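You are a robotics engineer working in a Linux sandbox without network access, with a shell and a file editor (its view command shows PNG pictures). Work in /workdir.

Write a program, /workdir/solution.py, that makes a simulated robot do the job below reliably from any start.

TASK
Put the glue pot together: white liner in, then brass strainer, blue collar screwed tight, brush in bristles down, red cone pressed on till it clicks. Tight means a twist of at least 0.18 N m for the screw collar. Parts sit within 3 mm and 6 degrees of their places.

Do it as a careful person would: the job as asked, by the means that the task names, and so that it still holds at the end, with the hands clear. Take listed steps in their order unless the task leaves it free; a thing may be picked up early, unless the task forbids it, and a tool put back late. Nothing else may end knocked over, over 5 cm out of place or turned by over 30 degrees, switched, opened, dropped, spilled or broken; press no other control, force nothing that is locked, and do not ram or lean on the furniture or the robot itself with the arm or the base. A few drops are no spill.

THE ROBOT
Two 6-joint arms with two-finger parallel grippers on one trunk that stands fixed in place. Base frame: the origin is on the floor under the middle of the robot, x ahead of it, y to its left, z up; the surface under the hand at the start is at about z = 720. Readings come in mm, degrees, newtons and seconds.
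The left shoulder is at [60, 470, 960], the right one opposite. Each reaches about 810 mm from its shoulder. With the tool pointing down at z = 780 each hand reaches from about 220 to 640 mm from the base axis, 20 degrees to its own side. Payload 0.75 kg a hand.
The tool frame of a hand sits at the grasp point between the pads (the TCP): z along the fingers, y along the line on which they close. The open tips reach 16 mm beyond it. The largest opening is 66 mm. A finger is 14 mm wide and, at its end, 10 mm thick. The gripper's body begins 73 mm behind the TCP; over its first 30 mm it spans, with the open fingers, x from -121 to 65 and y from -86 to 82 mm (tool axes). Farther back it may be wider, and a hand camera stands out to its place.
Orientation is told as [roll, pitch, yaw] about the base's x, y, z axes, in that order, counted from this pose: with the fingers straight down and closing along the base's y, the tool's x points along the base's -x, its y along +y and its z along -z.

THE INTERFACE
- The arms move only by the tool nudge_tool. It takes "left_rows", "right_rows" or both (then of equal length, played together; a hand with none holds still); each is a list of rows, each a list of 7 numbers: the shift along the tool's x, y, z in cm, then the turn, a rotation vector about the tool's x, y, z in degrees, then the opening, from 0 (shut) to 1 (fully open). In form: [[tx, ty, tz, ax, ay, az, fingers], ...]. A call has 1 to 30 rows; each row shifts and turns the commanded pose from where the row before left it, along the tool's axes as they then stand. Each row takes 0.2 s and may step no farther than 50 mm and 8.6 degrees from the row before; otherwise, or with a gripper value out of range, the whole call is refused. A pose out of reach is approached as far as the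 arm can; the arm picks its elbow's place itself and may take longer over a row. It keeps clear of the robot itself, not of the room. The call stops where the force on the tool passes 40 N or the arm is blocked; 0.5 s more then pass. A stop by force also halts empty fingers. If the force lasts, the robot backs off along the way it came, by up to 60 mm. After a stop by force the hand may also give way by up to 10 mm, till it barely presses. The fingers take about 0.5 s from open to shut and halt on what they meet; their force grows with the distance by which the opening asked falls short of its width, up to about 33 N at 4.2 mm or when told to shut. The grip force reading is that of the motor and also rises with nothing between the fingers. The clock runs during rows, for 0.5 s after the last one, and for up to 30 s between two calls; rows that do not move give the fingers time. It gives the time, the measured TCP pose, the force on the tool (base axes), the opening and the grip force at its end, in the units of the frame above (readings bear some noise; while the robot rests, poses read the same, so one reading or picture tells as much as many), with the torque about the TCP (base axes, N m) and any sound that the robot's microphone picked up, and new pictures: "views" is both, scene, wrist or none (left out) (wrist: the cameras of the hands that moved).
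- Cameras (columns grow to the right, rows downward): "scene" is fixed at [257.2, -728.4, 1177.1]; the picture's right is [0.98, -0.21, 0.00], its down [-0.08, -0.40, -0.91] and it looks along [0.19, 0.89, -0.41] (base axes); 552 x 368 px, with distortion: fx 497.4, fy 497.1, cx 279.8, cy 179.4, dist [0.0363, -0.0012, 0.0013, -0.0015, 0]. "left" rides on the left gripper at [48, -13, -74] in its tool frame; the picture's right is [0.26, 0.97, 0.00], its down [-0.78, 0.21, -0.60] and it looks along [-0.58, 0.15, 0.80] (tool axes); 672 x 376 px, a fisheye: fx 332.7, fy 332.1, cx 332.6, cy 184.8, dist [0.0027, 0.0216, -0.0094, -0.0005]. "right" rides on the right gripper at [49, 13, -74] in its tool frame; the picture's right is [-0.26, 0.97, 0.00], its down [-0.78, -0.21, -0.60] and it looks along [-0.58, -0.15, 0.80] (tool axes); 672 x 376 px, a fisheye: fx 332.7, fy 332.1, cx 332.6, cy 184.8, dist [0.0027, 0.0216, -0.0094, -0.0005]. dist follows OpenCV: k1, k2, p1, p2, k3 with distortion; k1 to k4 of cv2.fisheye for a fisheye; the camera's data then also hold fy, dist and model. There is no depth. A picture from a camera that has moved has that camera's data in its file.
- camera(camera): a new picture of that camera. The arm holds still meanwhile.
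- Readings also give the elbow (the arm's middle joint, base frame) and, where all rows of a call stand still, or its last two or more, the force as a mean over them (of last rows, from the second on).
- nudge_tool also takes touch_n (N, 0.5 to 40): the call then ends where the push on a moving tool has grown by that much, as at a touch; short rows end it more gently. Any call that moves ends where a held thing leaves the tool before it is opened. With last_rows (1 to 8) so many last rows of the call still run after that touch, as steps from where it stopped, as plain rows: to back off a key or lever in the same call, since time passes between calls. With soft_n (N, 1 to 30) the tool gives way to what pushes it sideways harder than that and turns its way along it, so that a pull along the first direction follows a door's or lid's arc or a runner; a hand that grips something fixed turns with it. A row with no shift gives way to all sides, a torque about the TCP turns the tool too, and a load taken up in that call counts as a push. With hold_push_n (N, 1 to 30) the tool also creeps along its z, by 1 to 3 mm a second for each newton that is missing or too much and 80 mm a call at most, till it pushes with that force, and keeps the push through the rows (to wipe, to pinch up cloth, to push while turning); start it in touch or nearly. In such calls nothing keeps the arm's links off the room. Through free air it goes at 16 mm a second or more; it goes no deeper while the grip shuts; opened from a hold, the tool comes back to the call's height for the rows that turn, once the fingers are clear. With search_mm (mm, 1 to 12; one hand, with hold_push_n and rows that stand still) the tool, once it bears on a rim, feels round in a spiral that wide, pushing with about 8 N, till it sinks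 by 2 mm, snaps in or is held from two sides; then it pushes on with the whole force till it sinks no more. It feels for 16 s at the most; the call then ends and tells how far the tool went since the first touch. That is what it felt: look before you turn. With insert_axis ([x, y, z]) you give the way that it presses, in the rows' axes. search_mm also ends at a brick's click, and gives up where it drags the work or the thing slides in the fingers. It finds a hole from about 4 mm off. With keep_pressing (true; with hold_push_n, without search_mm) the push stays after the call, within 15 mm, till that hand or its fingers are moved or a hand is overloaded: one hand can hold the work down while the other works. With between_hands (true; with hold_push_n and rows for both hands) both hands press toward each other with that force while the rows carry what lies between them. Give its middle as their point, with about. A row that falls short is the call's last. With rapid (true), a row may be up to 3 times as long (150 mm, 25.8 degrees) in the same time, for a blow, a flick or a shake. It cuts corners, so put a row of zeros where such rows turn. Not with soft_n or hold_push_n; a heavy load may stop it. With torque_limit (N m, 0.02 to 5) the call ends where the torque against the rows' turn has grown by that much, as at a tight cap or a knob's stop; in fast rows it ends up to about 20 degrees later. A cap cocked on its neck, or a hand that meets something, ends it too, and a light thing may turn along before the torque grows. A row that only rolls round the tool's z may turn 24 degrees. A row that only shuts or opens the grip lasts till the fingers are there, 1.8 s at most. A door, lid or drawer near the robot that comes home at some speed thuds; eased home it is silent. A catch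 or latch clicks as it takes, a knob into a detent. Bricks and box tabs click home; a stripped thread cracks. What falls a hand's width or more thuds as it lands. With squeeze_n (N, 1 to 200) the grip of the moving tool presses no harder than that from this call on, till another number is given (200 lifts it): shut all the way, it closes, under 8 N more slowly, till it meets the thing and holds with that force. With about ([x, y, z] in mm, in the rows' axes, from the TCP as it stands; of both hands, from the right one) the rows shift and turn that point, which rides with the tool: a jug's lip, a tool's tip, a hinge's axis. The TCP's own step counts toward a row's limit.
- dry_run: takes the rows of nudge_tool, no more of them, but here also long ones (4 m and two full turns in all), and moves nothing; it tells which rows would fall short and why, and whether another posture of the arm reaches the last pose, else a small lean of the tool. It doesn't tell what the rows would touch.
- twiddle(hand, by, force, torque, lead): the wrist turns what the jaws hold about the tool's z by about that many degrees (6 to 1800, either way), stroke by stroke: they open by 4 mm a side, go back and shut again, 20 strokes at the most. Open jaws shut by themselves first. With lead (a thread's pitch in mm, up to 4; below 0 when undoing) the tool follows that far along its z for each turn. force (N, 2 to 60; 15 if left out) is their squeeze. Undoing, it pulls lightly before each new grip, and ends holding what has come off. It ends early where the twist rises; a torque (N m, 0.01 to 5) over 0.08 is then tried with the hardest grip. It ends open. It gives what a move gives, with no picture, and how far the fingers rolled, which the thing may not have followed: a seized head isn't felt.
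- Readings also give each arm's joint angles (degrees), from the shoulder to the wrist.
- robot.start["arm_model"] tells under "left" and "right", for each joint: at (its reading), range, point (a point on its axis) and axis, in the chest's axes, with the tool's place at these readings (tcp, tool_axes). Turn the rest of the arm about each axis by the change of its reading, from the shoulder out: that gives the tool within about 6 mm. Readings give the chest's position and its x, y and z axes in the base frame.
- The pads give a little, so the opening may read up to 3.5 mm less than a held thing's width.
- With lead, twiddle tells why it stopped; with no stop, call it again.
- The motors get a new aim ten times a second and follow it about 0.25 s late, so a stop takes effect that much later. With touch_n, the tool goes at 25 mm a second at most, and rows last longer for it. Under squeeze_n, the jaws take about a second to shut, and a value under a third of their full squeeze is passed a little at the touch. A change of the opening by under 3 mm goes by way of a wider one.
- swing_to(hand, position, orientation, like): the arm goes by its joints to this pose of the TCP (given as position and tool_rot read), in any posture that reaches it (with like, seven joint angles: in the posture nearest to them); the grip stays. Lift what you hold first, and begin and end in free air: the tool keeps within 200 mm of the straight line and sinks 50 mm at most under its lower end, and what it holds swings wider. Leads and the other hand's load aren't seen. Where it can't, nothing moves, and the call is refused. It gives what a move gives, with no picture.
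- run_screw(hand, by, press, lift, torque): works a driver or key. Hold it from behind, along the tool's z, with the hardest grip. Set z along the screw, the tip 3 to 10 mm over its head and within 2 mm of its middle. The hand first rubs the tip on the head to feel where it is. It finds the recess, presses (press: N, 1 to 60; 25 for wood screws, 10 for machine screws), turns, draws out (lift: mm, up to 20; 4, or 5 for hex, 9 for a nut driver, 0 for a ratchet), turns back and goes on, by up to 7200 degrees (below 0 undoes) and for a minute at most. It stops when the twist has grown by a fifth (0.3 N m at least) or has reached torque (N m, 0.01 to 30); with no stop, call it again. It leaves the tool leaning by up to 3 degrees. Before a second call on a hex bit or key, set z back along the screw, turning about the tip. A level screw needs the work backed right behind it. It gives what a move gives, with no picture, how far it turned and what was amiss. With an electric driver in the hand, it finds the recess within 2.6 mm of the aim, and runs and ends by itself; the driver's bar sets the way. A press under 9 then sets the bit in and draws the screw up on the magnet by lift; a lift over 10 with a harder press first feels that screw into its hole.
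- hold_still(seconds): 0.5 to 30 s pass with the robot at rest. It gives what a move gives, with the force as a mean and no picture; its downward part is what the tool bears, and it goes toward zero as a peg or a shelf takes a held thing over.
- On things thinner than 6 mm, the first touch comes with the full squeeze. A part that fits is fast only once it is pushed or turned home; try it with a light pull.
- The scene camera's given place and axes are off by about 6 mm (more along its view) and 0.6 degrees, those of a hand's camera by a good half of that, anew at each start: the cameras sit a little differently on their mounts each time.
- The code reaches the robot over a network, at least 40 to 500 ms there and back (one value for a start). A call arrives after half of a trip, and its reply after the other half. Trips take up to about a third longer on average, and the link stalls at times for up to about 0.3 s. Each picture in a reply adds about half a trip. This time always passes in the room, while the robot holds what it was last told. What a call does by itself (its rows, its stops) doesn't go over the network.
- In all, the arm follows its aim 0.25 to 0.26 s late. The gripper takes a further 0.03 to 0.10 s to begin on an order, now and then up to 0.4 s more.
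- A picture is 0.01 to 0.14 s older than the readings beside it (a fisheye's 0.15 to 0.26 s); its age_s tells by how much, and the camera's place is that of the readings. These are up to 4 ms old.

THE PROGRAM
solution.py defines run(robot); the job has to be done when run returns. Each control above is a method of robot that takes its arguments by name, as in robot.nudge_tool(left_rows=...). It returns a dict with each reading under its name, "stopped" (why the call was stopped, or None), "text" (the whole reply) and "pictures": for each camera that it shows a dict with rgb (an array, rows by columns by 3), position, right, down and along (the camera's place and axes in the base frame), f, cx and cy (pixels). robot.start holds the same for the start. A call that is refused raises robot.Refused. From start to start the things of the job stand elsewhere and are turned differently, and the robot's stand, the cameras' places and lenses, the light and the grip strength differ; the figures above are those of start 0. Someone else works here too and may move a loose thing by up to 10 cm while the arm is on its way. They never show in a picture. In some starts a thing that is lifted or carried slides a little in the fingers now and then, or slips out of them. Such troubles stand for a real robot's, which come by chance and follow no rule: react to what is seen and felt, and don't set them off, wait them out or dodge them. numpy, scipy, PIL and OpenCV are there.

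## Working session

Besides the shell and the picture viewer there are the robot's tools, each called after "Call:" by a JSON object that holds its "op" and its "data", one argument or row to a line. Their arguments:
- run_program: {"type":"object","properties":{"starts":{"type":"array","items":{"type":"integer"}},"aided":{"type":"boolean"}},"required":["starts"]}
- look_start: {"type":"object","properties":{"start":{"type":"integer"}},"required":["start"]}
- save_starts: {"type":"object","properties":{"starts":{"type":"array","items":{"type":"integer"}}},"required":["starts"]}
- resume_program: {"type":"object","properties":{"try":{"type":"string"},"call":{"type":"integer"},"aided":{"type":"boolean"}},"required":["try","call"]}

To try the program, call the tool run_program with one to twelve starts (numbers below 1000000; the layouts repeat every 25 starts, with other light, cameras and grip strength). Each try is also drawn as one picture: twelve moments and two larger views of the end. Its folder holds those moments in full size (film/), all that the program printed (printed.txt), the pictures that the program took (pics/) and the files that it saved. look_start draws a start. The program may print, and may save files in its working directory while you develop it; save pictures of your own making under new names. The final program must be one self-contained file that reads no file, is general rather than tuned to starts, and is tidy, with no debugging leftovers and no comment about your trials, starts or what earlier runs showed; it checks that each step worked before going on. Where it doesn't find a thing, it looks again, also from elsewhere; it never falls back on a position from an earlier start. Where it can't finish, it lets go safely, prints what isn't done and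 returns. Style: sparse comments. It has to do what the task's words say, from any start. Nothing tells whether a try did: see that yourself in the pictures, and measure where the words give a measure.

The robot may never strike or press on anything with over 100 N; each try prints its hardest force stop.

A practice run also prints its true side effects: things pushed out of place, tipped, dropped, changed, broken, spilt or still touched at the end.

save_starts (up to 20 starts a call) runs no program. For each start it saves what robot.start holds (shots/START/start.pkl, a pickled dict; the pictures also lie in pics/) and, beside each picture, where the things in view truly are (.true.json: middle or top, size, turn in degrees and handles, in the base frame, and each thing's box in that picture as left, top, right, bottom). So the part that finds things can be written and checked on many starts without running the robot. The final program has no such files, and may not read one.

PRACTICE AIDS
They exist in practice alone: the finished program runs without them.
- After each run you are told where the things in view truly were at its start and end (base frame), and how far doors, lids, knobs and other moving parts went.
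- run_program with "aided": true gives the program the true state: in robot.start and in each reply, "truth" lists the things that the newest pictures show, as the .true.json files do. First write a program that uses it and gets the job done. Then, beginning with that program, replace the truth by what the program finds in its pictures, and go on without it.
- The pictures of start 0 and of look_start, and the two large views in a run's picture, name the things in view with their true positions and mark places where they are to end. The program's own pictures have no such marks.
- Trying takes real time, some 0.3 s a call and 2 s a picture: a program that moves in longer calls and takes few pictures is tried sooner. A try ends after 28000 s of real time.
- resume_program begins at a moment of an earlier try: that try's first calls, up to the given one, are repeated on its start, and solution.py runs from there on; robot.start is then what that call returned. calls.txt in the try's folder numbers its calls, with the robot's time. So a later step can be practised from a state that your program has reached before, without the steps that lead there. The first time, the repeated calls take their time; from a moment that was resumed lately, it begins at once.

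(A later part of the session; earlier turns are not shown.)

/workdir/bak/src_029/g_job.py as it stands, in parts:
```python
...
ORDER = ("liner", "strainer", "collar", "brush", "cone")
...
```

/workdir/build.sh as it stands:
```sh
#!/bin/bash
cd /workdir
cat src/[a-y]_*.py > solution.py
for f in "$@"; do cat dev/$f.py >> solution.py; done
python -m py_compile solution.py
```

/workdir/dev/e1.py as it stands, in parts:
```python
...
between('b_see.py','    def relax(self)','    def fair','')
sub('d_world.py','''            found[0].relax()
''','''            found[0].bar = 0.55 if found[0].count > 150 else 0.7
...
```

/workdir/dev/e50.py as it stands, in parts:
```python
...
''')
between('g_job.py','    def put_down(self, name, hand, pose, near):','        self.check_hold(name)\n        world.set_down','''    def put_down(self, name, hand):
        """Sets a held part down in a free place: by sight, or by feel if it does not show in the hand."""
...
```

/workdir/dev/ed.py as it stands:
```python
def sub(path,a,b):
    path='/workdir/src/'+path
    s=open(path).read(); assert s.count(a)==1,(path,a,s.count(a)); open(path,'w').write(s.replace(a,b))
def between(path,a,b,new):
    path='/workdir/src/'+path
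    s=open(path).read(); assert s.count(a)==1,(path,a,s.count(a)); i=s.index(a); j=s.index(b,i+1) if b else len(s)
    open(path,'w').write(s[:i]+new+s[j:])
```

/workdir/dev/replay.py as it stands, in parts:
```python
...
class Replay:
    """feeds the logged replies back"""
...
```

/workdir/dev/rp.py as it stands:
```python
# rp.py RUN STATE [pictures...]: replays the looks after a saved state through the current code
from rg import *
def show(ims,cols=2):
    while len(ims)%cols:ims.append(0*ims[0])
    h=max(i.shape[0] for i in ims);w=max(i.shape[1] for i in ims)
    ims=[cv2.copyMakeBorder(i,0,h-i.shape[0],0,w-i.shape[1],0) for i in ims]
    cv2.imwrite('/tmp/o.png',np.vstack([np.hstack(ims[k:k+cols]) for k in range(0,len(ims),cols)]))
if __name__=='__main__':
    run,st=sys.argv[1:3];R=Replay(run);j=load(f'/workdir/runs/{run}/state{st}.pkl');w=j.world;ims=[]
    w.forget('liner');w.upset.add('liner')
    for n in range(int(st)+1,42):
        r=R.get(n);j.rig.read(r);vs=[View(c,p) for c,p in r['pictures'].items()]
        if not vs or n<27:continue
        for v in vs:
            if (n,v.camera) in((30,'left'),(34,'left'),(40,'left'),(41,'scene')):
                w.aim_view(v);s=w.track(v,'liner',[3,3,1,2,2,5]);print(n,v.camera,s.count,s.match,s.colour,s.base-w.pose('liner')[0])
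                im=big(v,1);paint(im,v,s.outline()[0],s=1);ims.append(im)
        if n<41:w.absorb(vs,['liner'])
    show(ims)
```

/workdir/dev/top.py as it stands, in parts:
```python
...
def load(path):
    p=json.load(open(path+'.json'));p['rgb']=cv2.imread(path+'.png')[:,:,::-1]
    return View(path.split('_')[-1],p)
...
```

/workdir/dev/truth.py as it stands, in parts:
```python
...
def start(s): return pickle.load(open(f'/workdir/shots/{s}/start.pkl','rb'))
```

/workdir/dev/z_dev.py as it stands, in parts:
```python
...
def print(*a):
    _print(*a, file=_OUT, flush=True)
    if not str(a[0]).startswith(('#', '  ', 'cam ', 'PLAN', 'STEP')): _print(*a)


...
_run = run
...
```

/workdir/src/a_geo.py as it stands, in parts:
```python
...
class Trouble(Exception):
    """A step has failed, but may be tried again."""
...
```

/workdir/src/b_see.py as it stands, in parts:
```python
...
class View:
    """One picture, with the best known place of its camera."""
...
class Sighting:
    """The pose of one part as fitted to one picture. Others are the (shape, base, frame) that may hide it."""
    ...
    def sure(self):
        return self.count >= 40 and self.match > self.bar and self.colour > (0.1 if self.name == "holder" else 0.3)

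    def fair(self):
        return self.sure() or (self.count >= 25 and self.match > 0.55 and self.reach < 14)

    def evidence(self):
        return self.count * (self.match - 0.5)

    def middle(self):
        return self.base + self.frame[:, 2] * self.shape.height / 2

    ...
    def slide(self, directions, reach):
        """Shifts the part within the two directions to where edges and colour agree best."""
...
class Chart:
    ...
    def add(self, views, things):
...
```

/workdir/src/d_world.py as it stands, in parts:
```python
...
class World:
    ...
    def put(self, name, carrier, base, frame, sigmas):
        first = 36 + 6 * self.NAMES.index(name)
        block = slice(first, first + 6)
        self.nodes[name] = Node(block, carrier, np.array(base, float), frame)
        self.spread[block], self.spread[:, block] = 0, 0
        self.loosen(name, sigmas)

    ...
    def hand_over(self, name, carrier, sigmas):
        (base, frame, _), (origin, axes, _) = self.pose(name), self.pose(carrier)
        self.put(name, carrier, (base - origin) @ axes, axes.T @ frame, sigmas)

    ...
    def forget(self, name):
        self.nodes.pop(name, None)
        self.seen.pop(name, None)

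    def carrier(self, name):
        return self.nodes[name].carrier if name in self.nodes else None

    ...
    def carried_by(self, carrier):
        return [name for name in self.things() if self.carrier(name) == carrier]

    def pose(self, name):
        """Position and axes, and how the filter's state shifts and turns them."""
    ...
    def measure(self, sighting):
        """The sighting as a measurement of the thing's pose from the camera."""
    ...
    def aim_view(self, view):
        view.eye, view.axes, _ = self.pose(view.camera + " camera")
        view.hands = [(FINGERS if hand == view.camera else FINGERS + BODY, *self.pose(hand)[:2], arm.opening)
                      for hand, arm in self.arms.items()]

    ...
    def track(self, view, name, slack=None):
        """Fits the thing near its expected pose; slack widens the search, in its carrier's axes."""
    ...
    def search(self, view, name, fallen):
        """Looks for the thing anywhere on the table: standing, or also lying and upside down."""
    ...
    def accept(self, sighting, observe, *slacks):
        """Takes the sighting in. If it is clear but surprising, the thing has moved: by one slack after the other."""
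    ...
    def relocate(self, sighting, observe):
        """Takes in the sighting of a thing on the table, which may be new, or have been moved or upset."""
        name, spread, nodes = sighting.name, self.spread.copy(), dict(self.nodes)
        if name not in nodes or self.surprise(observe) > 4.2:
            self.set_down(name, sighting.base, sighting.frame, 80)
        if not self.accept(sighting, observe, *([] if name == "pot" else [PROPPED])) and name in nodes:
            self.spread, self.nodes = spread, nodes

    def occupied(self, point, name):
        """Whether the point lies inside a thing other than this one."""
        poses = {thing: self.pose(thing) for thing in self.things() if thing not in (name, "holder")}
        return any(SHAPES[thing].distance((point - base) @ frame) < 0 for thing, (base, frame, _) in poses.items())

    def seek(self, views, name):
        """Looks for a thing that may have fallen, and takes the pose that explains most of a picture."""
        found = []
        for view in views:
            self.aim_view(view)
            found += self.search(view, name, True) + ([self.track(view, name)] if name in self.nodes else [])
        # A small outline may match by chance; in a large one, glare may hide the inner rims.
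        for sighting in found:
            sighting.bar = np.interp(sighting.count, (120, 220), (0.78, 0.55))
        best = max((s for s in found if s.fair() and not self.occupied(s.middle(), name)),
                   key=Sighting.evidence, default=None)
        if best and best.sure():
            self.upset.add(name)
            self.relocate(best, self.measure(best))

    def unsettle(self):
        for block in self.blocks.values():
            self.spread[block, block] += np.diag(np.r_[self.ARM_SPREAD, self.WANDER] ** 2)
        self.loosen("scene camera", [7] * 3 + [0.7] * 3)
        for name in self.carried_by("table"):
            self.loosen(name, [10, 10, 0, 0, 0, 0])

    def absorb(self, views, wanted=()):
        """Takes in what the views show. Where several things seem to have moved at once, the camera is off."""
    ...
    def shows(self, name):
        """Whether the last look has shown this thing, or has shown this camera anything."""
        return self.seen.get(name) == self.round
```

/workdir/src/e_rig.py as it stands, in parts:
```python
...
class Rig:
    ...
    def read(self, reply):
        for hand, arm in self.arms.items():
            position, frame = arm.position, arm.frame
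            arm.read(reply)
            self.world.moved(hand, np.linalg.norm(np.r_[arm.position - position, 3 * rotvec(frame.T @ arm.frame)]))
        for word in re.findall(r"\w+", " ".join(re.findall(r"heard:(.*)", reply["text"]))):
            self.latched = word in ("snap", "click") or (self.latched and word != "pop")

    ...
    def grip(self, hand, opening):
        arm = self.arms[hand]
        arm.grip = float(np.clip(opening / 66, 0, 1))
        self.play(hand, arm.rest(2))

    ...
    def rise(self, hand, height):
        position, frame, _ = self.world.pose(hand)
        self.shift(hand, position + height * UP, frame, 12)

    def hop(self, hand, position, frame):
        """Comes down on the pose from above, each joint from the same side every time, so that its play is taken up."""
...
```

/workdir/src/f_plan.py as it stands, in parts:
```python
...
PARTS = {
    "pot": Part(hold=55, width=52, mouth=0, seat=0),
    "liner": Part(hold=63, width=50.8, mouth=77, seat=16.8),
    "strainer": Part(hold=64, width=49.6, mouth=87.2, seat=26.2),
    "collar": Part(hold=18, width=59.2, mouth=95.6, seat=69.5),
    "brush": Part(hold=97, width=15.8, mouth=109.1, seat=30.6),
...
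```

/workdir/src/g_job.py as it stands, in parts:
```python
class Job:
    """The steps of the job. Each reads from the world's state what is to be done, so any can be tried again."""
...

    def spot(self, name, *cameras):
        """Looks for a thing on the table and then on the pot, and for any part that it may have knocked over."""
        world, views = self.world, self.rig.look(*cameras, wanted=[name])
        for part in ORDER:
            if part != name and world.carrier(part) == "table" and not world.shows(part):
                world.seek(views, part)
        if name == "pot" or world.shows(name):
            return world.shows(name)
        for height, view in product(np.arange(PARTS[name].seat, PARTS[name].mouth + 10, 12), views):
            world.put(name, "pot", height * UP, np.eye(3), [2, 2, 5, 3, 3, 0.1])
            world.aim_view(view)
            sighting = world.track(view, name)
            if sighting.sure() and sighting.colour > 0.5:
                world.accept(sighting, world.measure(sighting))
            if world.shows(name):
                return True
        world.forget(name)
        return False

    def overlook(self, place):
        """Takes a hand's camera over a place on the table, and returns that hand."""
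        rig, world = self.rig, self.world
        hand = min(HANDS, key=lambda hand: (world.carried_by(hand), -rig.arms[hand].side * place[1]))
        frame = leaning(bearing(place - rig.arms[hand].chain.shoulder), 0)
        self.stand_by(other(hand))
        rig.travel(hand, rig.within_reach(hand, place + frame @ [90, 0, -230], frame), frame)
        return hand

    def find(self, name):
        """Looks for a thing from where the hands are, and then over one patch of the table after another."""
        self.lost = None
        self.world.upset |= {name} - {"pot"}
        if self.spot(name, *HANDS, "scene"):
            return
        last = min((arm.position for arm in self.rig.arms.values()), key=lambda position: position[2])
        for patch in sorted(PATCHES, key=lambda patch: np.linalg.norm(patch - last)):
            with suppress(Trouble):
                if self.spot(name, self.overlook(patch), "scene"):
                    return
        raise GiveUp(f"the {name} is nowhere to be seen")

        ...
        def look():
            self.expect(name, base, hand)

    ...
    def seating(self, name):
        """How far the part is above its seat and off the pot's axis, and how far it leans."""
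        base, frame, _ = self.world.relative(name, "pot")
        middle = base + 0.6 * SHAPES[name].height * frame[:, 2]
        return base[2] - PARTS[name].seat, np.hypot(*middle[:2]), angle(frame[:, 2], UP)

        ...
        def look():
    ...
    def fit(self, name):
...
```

View /workdir/runs/035_start88/film.png

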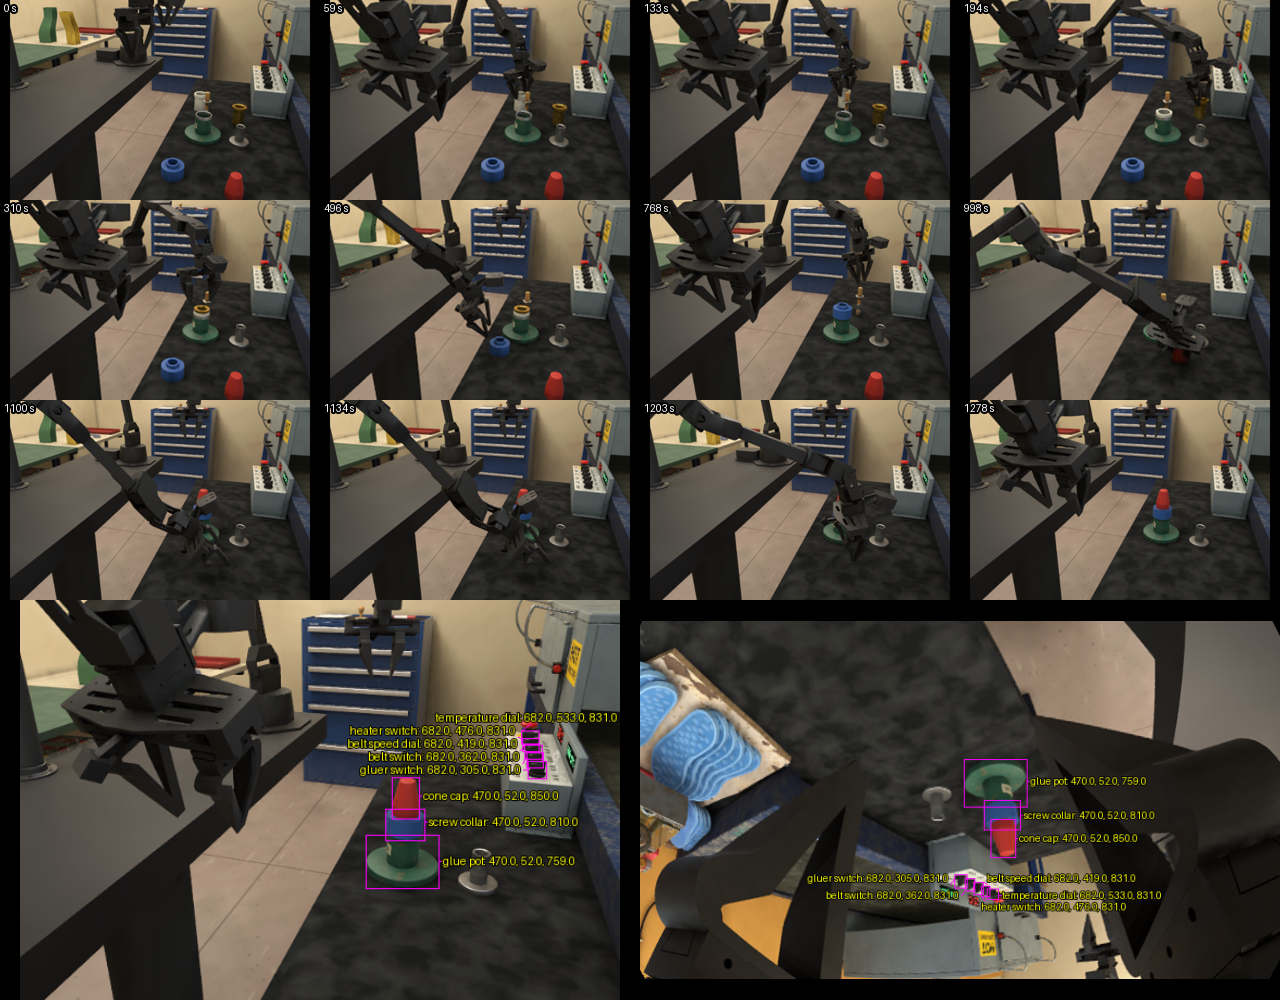

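```bash
cd /workdir && cat src/b_see.py
```

```text
def tool_frame(angles):
    roll, pitch, yaw = angles
    return rot([0, 0, yaw]) @ rot([0, pitch, 0]) @ rot([roll, 0, 0]) @ DOWN


def ramp(value, low, high):
    return np.clip((value - low) / (high - low), 0, 1)


class View:
    """One picture, with the best known place of its camera."""

    def __init__(self, camera, picture):
        self.camera = camera
        self.eye = np.array(picture["position"], float)
        self.axes = squared_up(np.array([picture["right"], picture["down"], picture["along"]]).T)
        self.focal = np.array([picture["f"], picture.get("fy", picture["f"])])
        self.centre = np.array([picture["cx"], picture["cy"]])
        self.dist = np.array(picture.get("dist", np.zeros(5)), float)
        self.fisheye = picture.get("model") == "fisheye"
        self.image = cv2.GaussianBlur(np.asarray(picture["rgb"], np.float32), (0, 0), 0.7)
        self.size = np.array(self.image.shape[1::-1])
        soft = np.sqrt(cv2.GaussianBlur(self.image, (0, 0), 1.3) + 4)
        self.slopes = [cv2.Sobel(soft, -1, *order) / 8 for order in ((1, 0), (0, 1))]
        self.hands = []
        self.tints = {}

    def pixels(self, points):
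        x, y, z = np.moveaxis((points - self.eye) @ self.axes, -1, 0)
        k = self.dist
        if self.fisheye:
            r = np.hypot(x, y) + 1e-9
            t = np.minimum(np.arctan2(r, z), 1.45)
            s = t * t
            gain = t * (1 + s * (k[0] + s * (k[1] + s * (k[2] + s * k[3])))) / r
            return np.stack([x * gain, y * gain], -1) * self.focal + self.centre
        x, y = (np.clip(v / np.maximum(z, 1), -1.5, 1.5) for v in (x, y))
        s = x * x + y * y
        gain = 1 + s * (k[0] + s * (k[1] + s * k[4]))
        return np.stack([x * gain + 2 * k[2] * x * y + k[3] * (s + 2 * x * x),
                         y * gain + 2 * k[3] * x * y + k[2] * (s + 2 * y * y)], -1) * self.focal + self.centre

    def inside(self, pixels, margin=3):
        return ((pixels > margin) & (pixels < self.size - 1 - margin)).all(-1)

    @staticmethod
    def sample(image, pixels):
        return cv2.remap(image, pixels.astype(np.float32), None, cv2.INTER_LINEAR, borderMode=cv2.BORDER_REPLICATE)

    def normals(self, points, tangents):
        pixels = self.pixels(points)
        along = unit(self.pixels(points + 0.05 * tangents) - pixels)
        return pixels, np.c_[along[:, 1], -along[:, 0]]

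    def pull(self, points, normals):
        """How far each point's image moves along its normal per mm of x, y and z."""
        pixels = self.pixels(points)
        return np.stack([((self.pixels(points + 0.05 * e) - pixels) * normals).sum(1) / 0.05 for e in np.eye(3)], 1)

    def profiles(self, pixels, normals, reach, image):
        steps = np.arange(-reach - 1, reach + 1.01, 0.5)
        line = pixels[:, None] + normals[:, None] * steps[:, None]
        along = np.c_[-normals[:, 1], normals[:, 0]][:, None]
        values = sum(self.sample(image, line + k * along) for k in (-1.5, 0, 1.5)) / 3
        return steps[1:-1], values[:, 2:] - values[:, :-2], values[:, 1:-1]

    @staticmethod
    def peaks(steps, strength, reach):
        inner = strength[:, 1:-1]
        score = (inner >= strength[:, 2:]) * (inner >= strength[:, :-2]) * np.minimum(inner, 20 + 0.15 * inner)
        score = score * np.exp(-0.5 * (steps[1:-1] / (0.6 * reach)) ** 2)
        rows, best = np.arange(len(score)), score.argmax(1) + 1
        a, b, c = (strength[rows, best + k] for k in (-1, 0, 1))
        found = score.max(1) > 0
        return steps[best] + found * 0.25 * (a - c) / np.minimum(a - 2 * b + c, -1e-6), b * found, (rows, best)

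    def edges(self, pixels, normals, reach):
        """Offset to the nearest edge along each normal, its clearness, and its signed contrast."""
        steps, change, level = self.profiles(pixels, normals, reach, self.image)
        offset, strength, at = self.peaks(steps, np.linalg.norm(change, axis=2), reach)
        clear = ramp(strength / np.sqrt(level[at].mean(1) + 10), 0.35, 1.0)
        return offset, clear, np.tanh(change[at].mean(1) / 25)

    def behind_hands(self, points):
        hidden = np.zeros(len(points), bool)
        for solids, position, frame, opening in self.hands:
            for solid in solids:
                hidden |= solid.hides((points - position) @ frame, (self.eye - position) @ frame, opening)
        return hidden

    def tint(self, name):
        """How well each pixel matches the colour of the part."""
        if not self.tints:
            self.tints = colour_maps(self.image, self.table_colour())
        return self.tints[name]

    def table_colour(self):
        grid = np.stack(np.meshgrid(np.arange(380, 600, 10), np.arange(-250, 260, 10), [TABLE]), -1).reshape(-1, 3)
        pixels = self.pixels(grid)
        pixels = pixels[self.inside(pixels) & ~self.behind_hands(grid)]
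        colours = self.sample(self.image, pixels[None])[0] if len(pixels) > 40 else self.image[::6, ::6].reshape(-1, 3)
        colours = colours + 3
        grey = colours.max(1) < 1.45 * colours.min(1)
        colours = colours[grey] if grey.sum() > 20 else colours
        return np.median(colours[colours.sum(1) <= np.percentile(colours.sum(1), 70)], axis=0)


def colour_maps(image, table):
    balanced = (image + 3) * (table.mean() / table).astype(np.float32)
    hue, saturation, value = np.moveaxis(cv2.cvtColor(balanced, cv2.COLOR_RGB2HSV), -1, 0)
    bright = value / table.mean()

    def near(centre, width):
        return ramp(np.abs((hue - centre + 180) % 360 - 180), 1.5 * width, width)

    maps = {
        "pot": near(150, 30) * ramp(saturation, 0.12, 0.24),
        "liner": ramp(saturation, 0.32, 0.22) * ramp(bright, 1.8, 2.5),
        "strainer": near(44, 12) * ramp(saturation, 0.35, 0.55),
        "collar": near(217, 14) * ramp(saturation, 0.3, 0.45),
        "brush": near(32, 11) * ramp(saturation, 0.2, 0.33) * ramp(bright, 0.9, 1.3),
        "cone": near(1, 12) * ramp(saturation, 0.3, 0.45),
        "holder": ramp(saturation, 0.25, 0.15) * ramp(bright, 1.2, 1.8),
        "table": ramp(saturation, 0.3, 0.15) * ramp(bright, 1.8, 1.4),
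    }
    return {name: value.astype(np.float32) for name, value in maps.items()}


class Sighting:
    """The pose of one part as fitted to one picture. Others are the (shape, base, frame) that may hide it."""

    def __init__(self, view, name, base, frame, others):
        self.view, self.name, self.shape, self.others = view, name, SHAPES[name], others
        self.base, self.frame = np.array(base, float), frame
        self.count, self.match, self.colour, self.promise, self.reach, self.bar = 0, 0.0, 0.0, 0.0, 0.0, 0.7
        self.information, self.gradient = np.zeros((6, 6)), np.zeros(6)

    def sure(self):
        return self.count >= 40 and self.match > self.bar and self.colour > (0.1 if self.name == "holder" else 0.3)

    def fair(self):
        return self.sure() or (self.count >= 25 and self.match > 0.55 and self.reach < 14)

    def evidence(self):
        return self.count * (self.match - 0.5)

    def middle(self):
        return self.base + self.frame[:, 2] * self.shape.height / 2

    def showing(self, points):
        view = self.view
        seen = view.inside(view.pixels(points)) & ~view.behind_hands(points)
        for shape, base, frame in self.others:
            seen &= ~shape.hides((points - base) @ frame, (view.eye - base) @ frame)
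        return seen

    def outline(self):
        eye = (self.view.eye - self.base) @ self.frame
        step = 3 * np.linalg.norm(eye - [0, 0, self.shape.height / 2]) / self.view.focal[0]
        points, tangents = self.shape.outline(eye, step)
        points, tangents = points @ self.frame.T + self.base, tangents @ self.frame.T
        seen = self.showing(points)
        return points[seen], tangents[seen]

    def skin(self):
        eye = (self.view.eye - self.base) @ self.frame
        points = self.shape.skin(np.arctan2(eye[1], eye[0]))
        points = points[~self.shape.hides(points + 1.5 * unit(eye - points), eye)] @ self.frame.T + self.base
        return points[self.showing(points)]

    def slide(self, directions, reach):
        """Shifts the part within the two directions to where edges and colour agree best."""
        view, (points, tangents), skin = self.view, self.outline(), self.skin()
        self.reach = reach
        if len(points) < 12:
            return self
        keep = slice(None, None, 1 + len(points) // 120)
        points, normals = points[keep], view.normals(points[keep], tangents[keep])[1]
        pixel = np.linalg.norm(points.mean(0) - view.eye) / view.focal[0]
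        step = np.clip(reach / 20, 1.8 * pixel, 3 * pixel)
        count = min(int(reach / step) + 1, 20)
        span = np.arange(-count, count + 1) * step
        shifts = np.stack(np.meshgrid(span, span), -1).reshape(-1, 2) @ directions
        pixels = view.pixels(points + shifts[:, None])
        slope = sum(view.sample(view.slopes[k], pixels) * normals[:, k, None] for k in (0, 1))
        score = (np.minimum(np.linalg.norm(slope, axis=2), 0.6) * view.inside(pixels)).mean(1) / 0.6
        if len(skin):
            score += 0.3 * view.sample(view.tint(self.name), view.pixels(skin + shifts[:, None])).mean(1)
        score -= 0.03 * np.linalg.norm(shifts, axis=1) / reach
        self.base, self.promise = self.base + shifts[score.argmax()], score.max()
        return self

    def fit(self, spread, reaches=(5, 4, 3, 2, 2)):
        """Draws the outline onto the edges; spread is the covariance of shift and turn."""
        view, moved, glow = self.view, np.zeros(7), 0.0
        prior = np.zeros((7, 7))
        prior[:6, :6], prior[6, 6] = np.linalg.inv(spread), 1 / 0.25 ** 2
        for reach in reaches:
            points, tangents = self.outline()
            self.count = len(points)
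            if self.count < 12:
                self.match = 0.0
                return self
            pixels, normals = view.normals(points, tangents)
            offset, clear, contrast = view.edges(pixels, normals, reach)
            pull = view.pull(points, normals)
            jacobian = np.c_[pull, np.cross(points - self.base, pull) * RAD, -contrast]
            miss, step = offset + glow * contrast, np.zeros(7)
            for _ in range(4):
                weight = clear / (1 + ((miss - jacobian @ step) / (reach / 4)) ** 2)
                normal, target = jacobian.T @ (jacobian * weight[:, None]), jacobian.T @ (weight * miss)
                step = np.linalg.solve(normal + prior, target - prior @ moved)
            moved += step
            self.base, self.frame, glow = self.base + step[:3], rot(step[3:6]) @ self.frame, moved[6]
        self.match = float((clear * ramp(np.abs(miss - jacobian @ step), 1.2, 0.6)).mean())
        skin = self.skin()
        self.colour = float(view.sample(view.tint(self.name), view.pixels(skin)[None]).mean()) if len(skin) > 3 else 0.5
        target = target - normal @ step
        share = normal[:6, 6] / (normal[6, 6] + prior[6, 6])
        self.information = normal[:6, :6] - np.outer(share, normal[6, :6])
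        self.gradient = target[:6] - share * (target[6] - prior[6, 6] * glow)
        return self


def may_hide(front, back, eye):
    ray = unit(back - eye)
    return np.linalg.norm(np.cross(front - eye, ray)) < 170 and (front - back) @ ray < 130


def candidates(view, name, height, upright, chart):
    """Places on the table where the colours suit the part."""
    shape, step = SHAPES[name], 5
    xs, ys = np.arange(160, 780, step), np.arange(-700, 700, step)
    places = np.stack(np.meshgrid(xs, ys, [height], indexing="ij"), -1).reshape(-1, 3)
    usable = view.inside(view.pixels(places + [0, 0, shape.height / 2]), -15)
    usable = np.flatnonzero(usable & (chart.margin(places) > -25 if chart else True))
    if not len(usable):
        return []
    towards = view.eye - places[usable]
    azimuth, tint = np.arctan2(towards[:, 1], towards[:, 0]), cv2.GaussianBlur(view.tint(name), (0, 0), 1.5)
    if upright:
        on, beside = shape.skin(azimuth), shape.skin(azimuth, 14)
    else:
        ring = np.c_[np.cos(2 * np.pi * spaced(12)), np.sin(2 * np.pi * spaced(12)), np.zeros(12)]
        on, beside = (ring * size + 0.9 * shape.radius * UP for size in (0.6 * shape.radius, 75))
    on, beside = view.pixels(places[usable, None] + on), view.pixels(places[usable, None] + beside)
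    score = np.zeros(len(places), np.float32)
    score[usable] = ((view.sample(tint, on) * view.inside(on, 0)).mean(1)
                     - (0.3 if name == "pot" else 0.8) * view.sample(tint, beside).mean(1))
    score, found = score.reshape(len(xs), len(ys)), []
    while len(found) < 3 and score.max() > 0.2:
        i, j = np.unravel_index(score.argmax(), score.shape)
        found.append(np.array([xs[i], ys[j], height], float))
        score[np.hypot(xs[:, None] - xs[i], ys - ys[j]) < 35] = 0
    return found


class Chart:
    """Where the table is bare but for the things of the job. What else lies beyond its front edge is machine."""
    STEP, FIRST = 5, np.array([150, -750])

    def __init__(self, height):
        self.cells = np.moveaxis(np.indices((150, 300)), 0, -1) * self.STEP + self.FIRST
        self.points = np.dstack([self.cells, np.full(self.cells.shape[:2], height)])
        self.places = self.points[::3, ::3].reshape(-1, 3)
        self.votes, self.margins = np.zeros(self.cells.shape[:2]), None

    def add(self, views, things):
        for view in views:
            vote = 2 * view.tint("table") - 1
            for shape, base, frame in things:
                corners = view.pixels(1.15 * shape.hull @ frame.T + base).round().astype(np.int32)
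                cv2.fillConvexPoly(vote, cv2.convexHull(corners), 0)
            pixels, hidden = view.pixels(self.points), view.behind_hands(self.points.reshape(-1, 3))
            self.votes += view.sample(vote, pixels) * view.inside(pixels) * ~hidden.reshape(self.votes.shape)
        taken = sum(np.linalg.norm(self.cells - base[:2], axis=2) < shape.radius + 12 for shape, base, _ in things) > 0
        patches = ndimage.label(ndimage.binary_opening((self.votes > 0) | taken, iterations=4))[0]
        bare = np.isin(patches, patches[taken & (patches > 0)])
        bare = ndimage.binary_fill_holes(bare | ndimage.binary_closing(bare, np.ones((3, 3)), iterations=6))
        front = self.cells[..., 0] < np.mean([base[0] for _, base, _ in things])
        self.margins = [self.STEP * (ndimage.distance_transform_edt(free) - ndimage.distance_transform_edt(~free))
                        for free in (bare, bare | front)]

    def margin(self, points, machine=False):
        """How far the points are inside the bare table's edge, or short of the machine."""
        cells = (np.atleast_2d(points)[:, :2] - self.FIRST) / self.STEP
        return ndimage.map_coordinates(self.margins[machine], cells.T, order=1, mode="nearest")


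def finger_outline(opening):
    points, tangents = [], []
    for side in (-1, 1):
        corners = FINGER_EDGE * [1, side, 1] + [0, side * opening / 2, 0]
        for start, end, count in zip(corners, corners[1:], (30, 2, 10, 30)):
            points.append(start + spaced(count)[:, None] * (end - start))
            tangents.append(np.tile(-side * unit(end - start), (count, 1)))
    return np.vstack(points), np.vstack(tangents)


def camera_shift(views, openings):
    """How far a hand camera sits from its nominal place, judged by the fingers in views placed in the tool frame."""
    shots = []
    for view, opening in zip(views, openings):
        grey = np.log(view.image.mean(2) + 10) * 60
        slopes = [cv2.Sobel(cv2.GaussianBlur(grey, (0, 0), 1.2), -1, *order) / 8 for order in ((1, 0), (0, 1))]
        shots.append((view, grey, slopes, *finger_outline(opening)))

    def best(starts, step, counts, keep):
        grid = np.stack(np.meshgrid(*[np.arange(-n, n + 1) * step for n in counts]), -1).reshape(-1, 3)
        shifts = (starts[:, None] + grid @ views[0].axes.T).reshape(-1, 3)
        score = -0.002 * (shifts ** 2).sum(1)
        for view, _, slopes, points, tangents in shots:
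            pixels, normals = view.pixels(points[::2] - shifts[:, None]), view.normals(points[::2], tangents[::2])[1]
            across = sum(view.sample(slopes[k], pixels) * normals[:, k] for k in (0, 1))
            score += np.minimum(np.maximum(across, -0.5 * across), 3).mean(1)
        return shifts[np.argsort(score)[-keep:]]

    shift = best(best(np.zeros((1, 3)), 0.7, (12, 12, 24), 100), 0.25, (2, 2, 2), 1)[0]
    for reach in (3, 2, 2):
        normal, target = np.eye(3), np.zeros(3)
        for view, grey, _, points, tangents in shots:
            pixels, normals = view.normals(points - shift, tangents)
            steps, change, _ = view.profiles(pixels, normals, reach, grey)
            offset, strength, _ = view.peaks(steps, np.abs(change), reach)
            weight = ramp(strength, 1, 8) / (1 + (offset / (reach / 3)) ** 2) * view.inside(pixels)
            pull = -view.pull(points - shift, normals)
            normal, target = normal + pull.T @ (pull * weight[:, None]), target + pull.T @ (weight * offset)
        shift = shift + np.linalg.solve(normal, target)
    return shift
```

```bash
cd /workdir/dev && cat > e51.py <<'EOF'
from ed import *
between('d_world.py','    def seek(self, views, name):','    def unsettle(self):','''    def search_pot(self, view, name):
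        """Looks for a part that may have dropped into the pot, or be caught on top of it."""
        (base, frame, _), spread = self.pose("pot"), np.diag([5, 5, 8, 8, 8, 1.0]) ** 2
        found = [self.sighting(view, name, base + height * frame[:, 2], frame).slide(frame.T[:2], 8).fit(spread)
                 for height in np.arange(PARTS[name].seat, PARTS[name].mouth + 10, 12)]
        return [s for s in found if s.colour > 0.5]

    def seek(self, views, name):
        """Looks for a thing that may have fallen, and takes the pose that explains most of a picture."""
        fallen, caught = [], []
        for view in views:
            self.aim_view(view)
            fallen += self.search(view, name, True) + ([self.track(view, name)] if name in self.nodes else [])
            caught += self.search_pot(view, name) if name in self.upset else []
        found = caught + [s for s in fallen if not self.occupied(s.middle(), name)]
        # A small outline may match by chance; in a large one, glare may hide the inner rims.
        for sighting in found:
            sighting.bar = np.interp(sighting.count, (120, 220), (0.78, 0.55))
        best = max(filter(Sighting.fair, found), key=Sighting.evidence, default=None)
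        if best and best.sure():
            self.upset.add(name)
            if best in caught:
                self.put(name, None, best.base, best.frame, [0] * 6)
                self.hand_over(name, "pot", [3, 3, 5, 3, 3, 0.1])
                self.accept(best, self.measure(best))
            else:
                self.relocate(best, self.measure(best))

''')
between('g_job.py','    def spot(self, name, *cameras):','    def overlook(self, place):','''    def spot(self, name, *cameras):
        """Looks for a thing, and for any part that it may have knocked over."""
        world, views = self.world, self.rig.look(*cameras, wanted=[name])
        for part in ORDER:
            if part != name and world.carrier(part) == "table" and not world.shows(part):
                world.seek(views, part)
        return world.shows(name)

''')
sub('g_job.py','''        self.world.upset |= {name} - {"pot"}
''','''        if name != "pot":
            self.world.forget(name)
            self.world.upset.add(name)
''')
EOF
python e51.py && cd .. && ./build.sh && python dev/unused.py && cd dev && cat > rp2.py <<'EOF'
from rp import *
run='035_start88'
R=Replay(run);j=load(f'/workdir/runs/{run}/state317.pkl');w=j.world;ims=[]
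for n in range(318,332):
    r=R.get(n);j.rig.read(r);vs=[View(c,p) for c,p in r['pictures'].items()]
    if n==329: w.forget('cone');w.upset.add('cone')
    if n==331:
        for v in vs:
            w.aim_view(v);t=time.time()
            for s in w.search_pot(v,'cone'):print('pot',v.camera,s.count,round(s.match,2),round(s.colour,2),s.base.round(1),round(s.evidence()))
            print(time.time()-t)
            for s in w.search(v,'cone',True):
                if s.fair():print('tab',v.camera,s.count,round(s.match,2),round(s.colour,2),s.base.round(1),round(s.evidence()))
            ims.append(big(v,1))
    if vs:w.absorb(vs,['cone'] if n==331 else ['pot'])
print(w.carrier('cone'),w.pose('cone')[0],w.shows('cone'),j.seating('cone'))
show(ims)
EOF
OMP_NUM_THREADS=1 python rp2.py
```

```text
unused def run
pot scene 44 1.0 1.0 [469.   55.  821.3] 22
pot scene 44 1.0 1.0 [470.   46.9 825. ] 22
pot scene 44 0.46 0.72 [469.5  47.2 839.3] -2
0.2328193187713623
tab scene 40 0.88 1.0 [463.9 293.6 742.9] 15
tab scene 40 0.87 1.0 [411.1 288.3 741.6] 15
pot right 121 0.87 1.0 [468.   54.6 820.8] 45
pot right 121 0.87 1.0 [467.5  54.3 821. ] 44
pot right 151 0.19 0.53 [467.6  49.8 839.4] -47
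0.41196203231811523
pot left 51 0.99 1.0 [468.4  56.3 821.4] 25
pot left 54 0.95 0.99 [466.5  61.6 825. ] 24
pot left 47 0.43 0.73 [465.2  64.1 836.8] -3
0.2177443504333496
tab left 40 0.8 1.0 [ 506.9 -124.9  743.6] 12
tab left 48 0.82 1.0 [ 540.9 -201.7  741.8] 15
tab left 48 0.79 1.0 [ 590.7 -189.1  744.1] 14
pot [468.45  55.46 820.23] True (np.float64(1.3135883214988269), np.float64(0.212932805145501), np.float64(0.8025119265575749))
```

View /tmp/o.png

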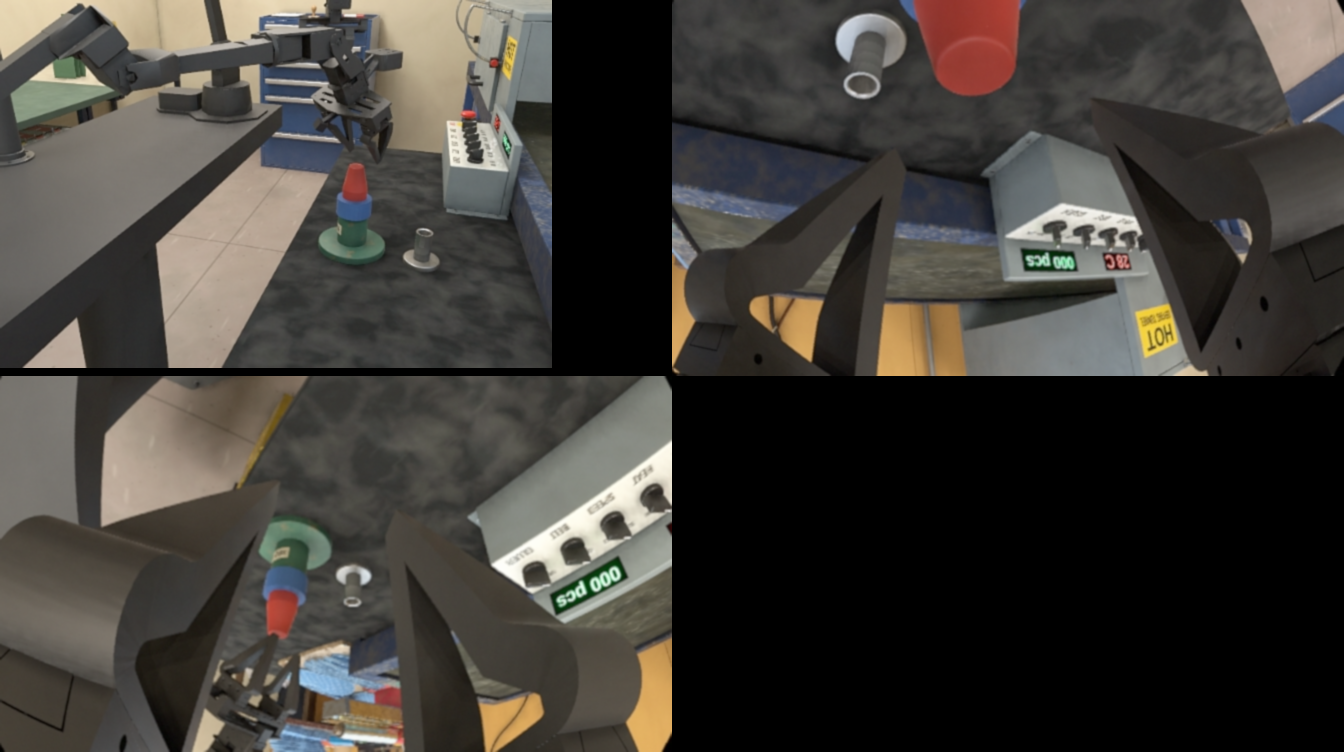

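```bash
cd /workdir && cat > dev/z_over.py <<'EOF'


def _experiment(robot):
    rng = np.random.default_rng(int(abs(robot.start['left_position'][0] * 1000 + robot.start['right_position'][1] * 10)) + 3)
    todo, settle = set(ORDER), Job.settle

    def my_settle(self, hand, *a):
        held = self.world.carried_by(hand)
        if not (held and held[0] in todo and self.seating(held[0])[1] < 25):
            return settle(self, hand, *a)
        name = held[0]
        todo.discard(name)
        stage = rng.integers(3)
        if stage == 1: self.rig.hop(hand, *a[0]())
        if stage == 2: settle(self, hand, *a)
        print('DROP', name, 'stage', stage, 'seating', np.array(self.seating(name)))
        self.rig.grip(hand, self.rig.arms[hand].opening + 6)
        self.rig.rise(hand, 30)
        self.rig.grip(hand, 0)
        raise Trouble('dropped on purpose')
    Job.settle = my_settle
    _run(robot)
EOF
./build.sh z_dev z_over
```

```text
(no output)
```

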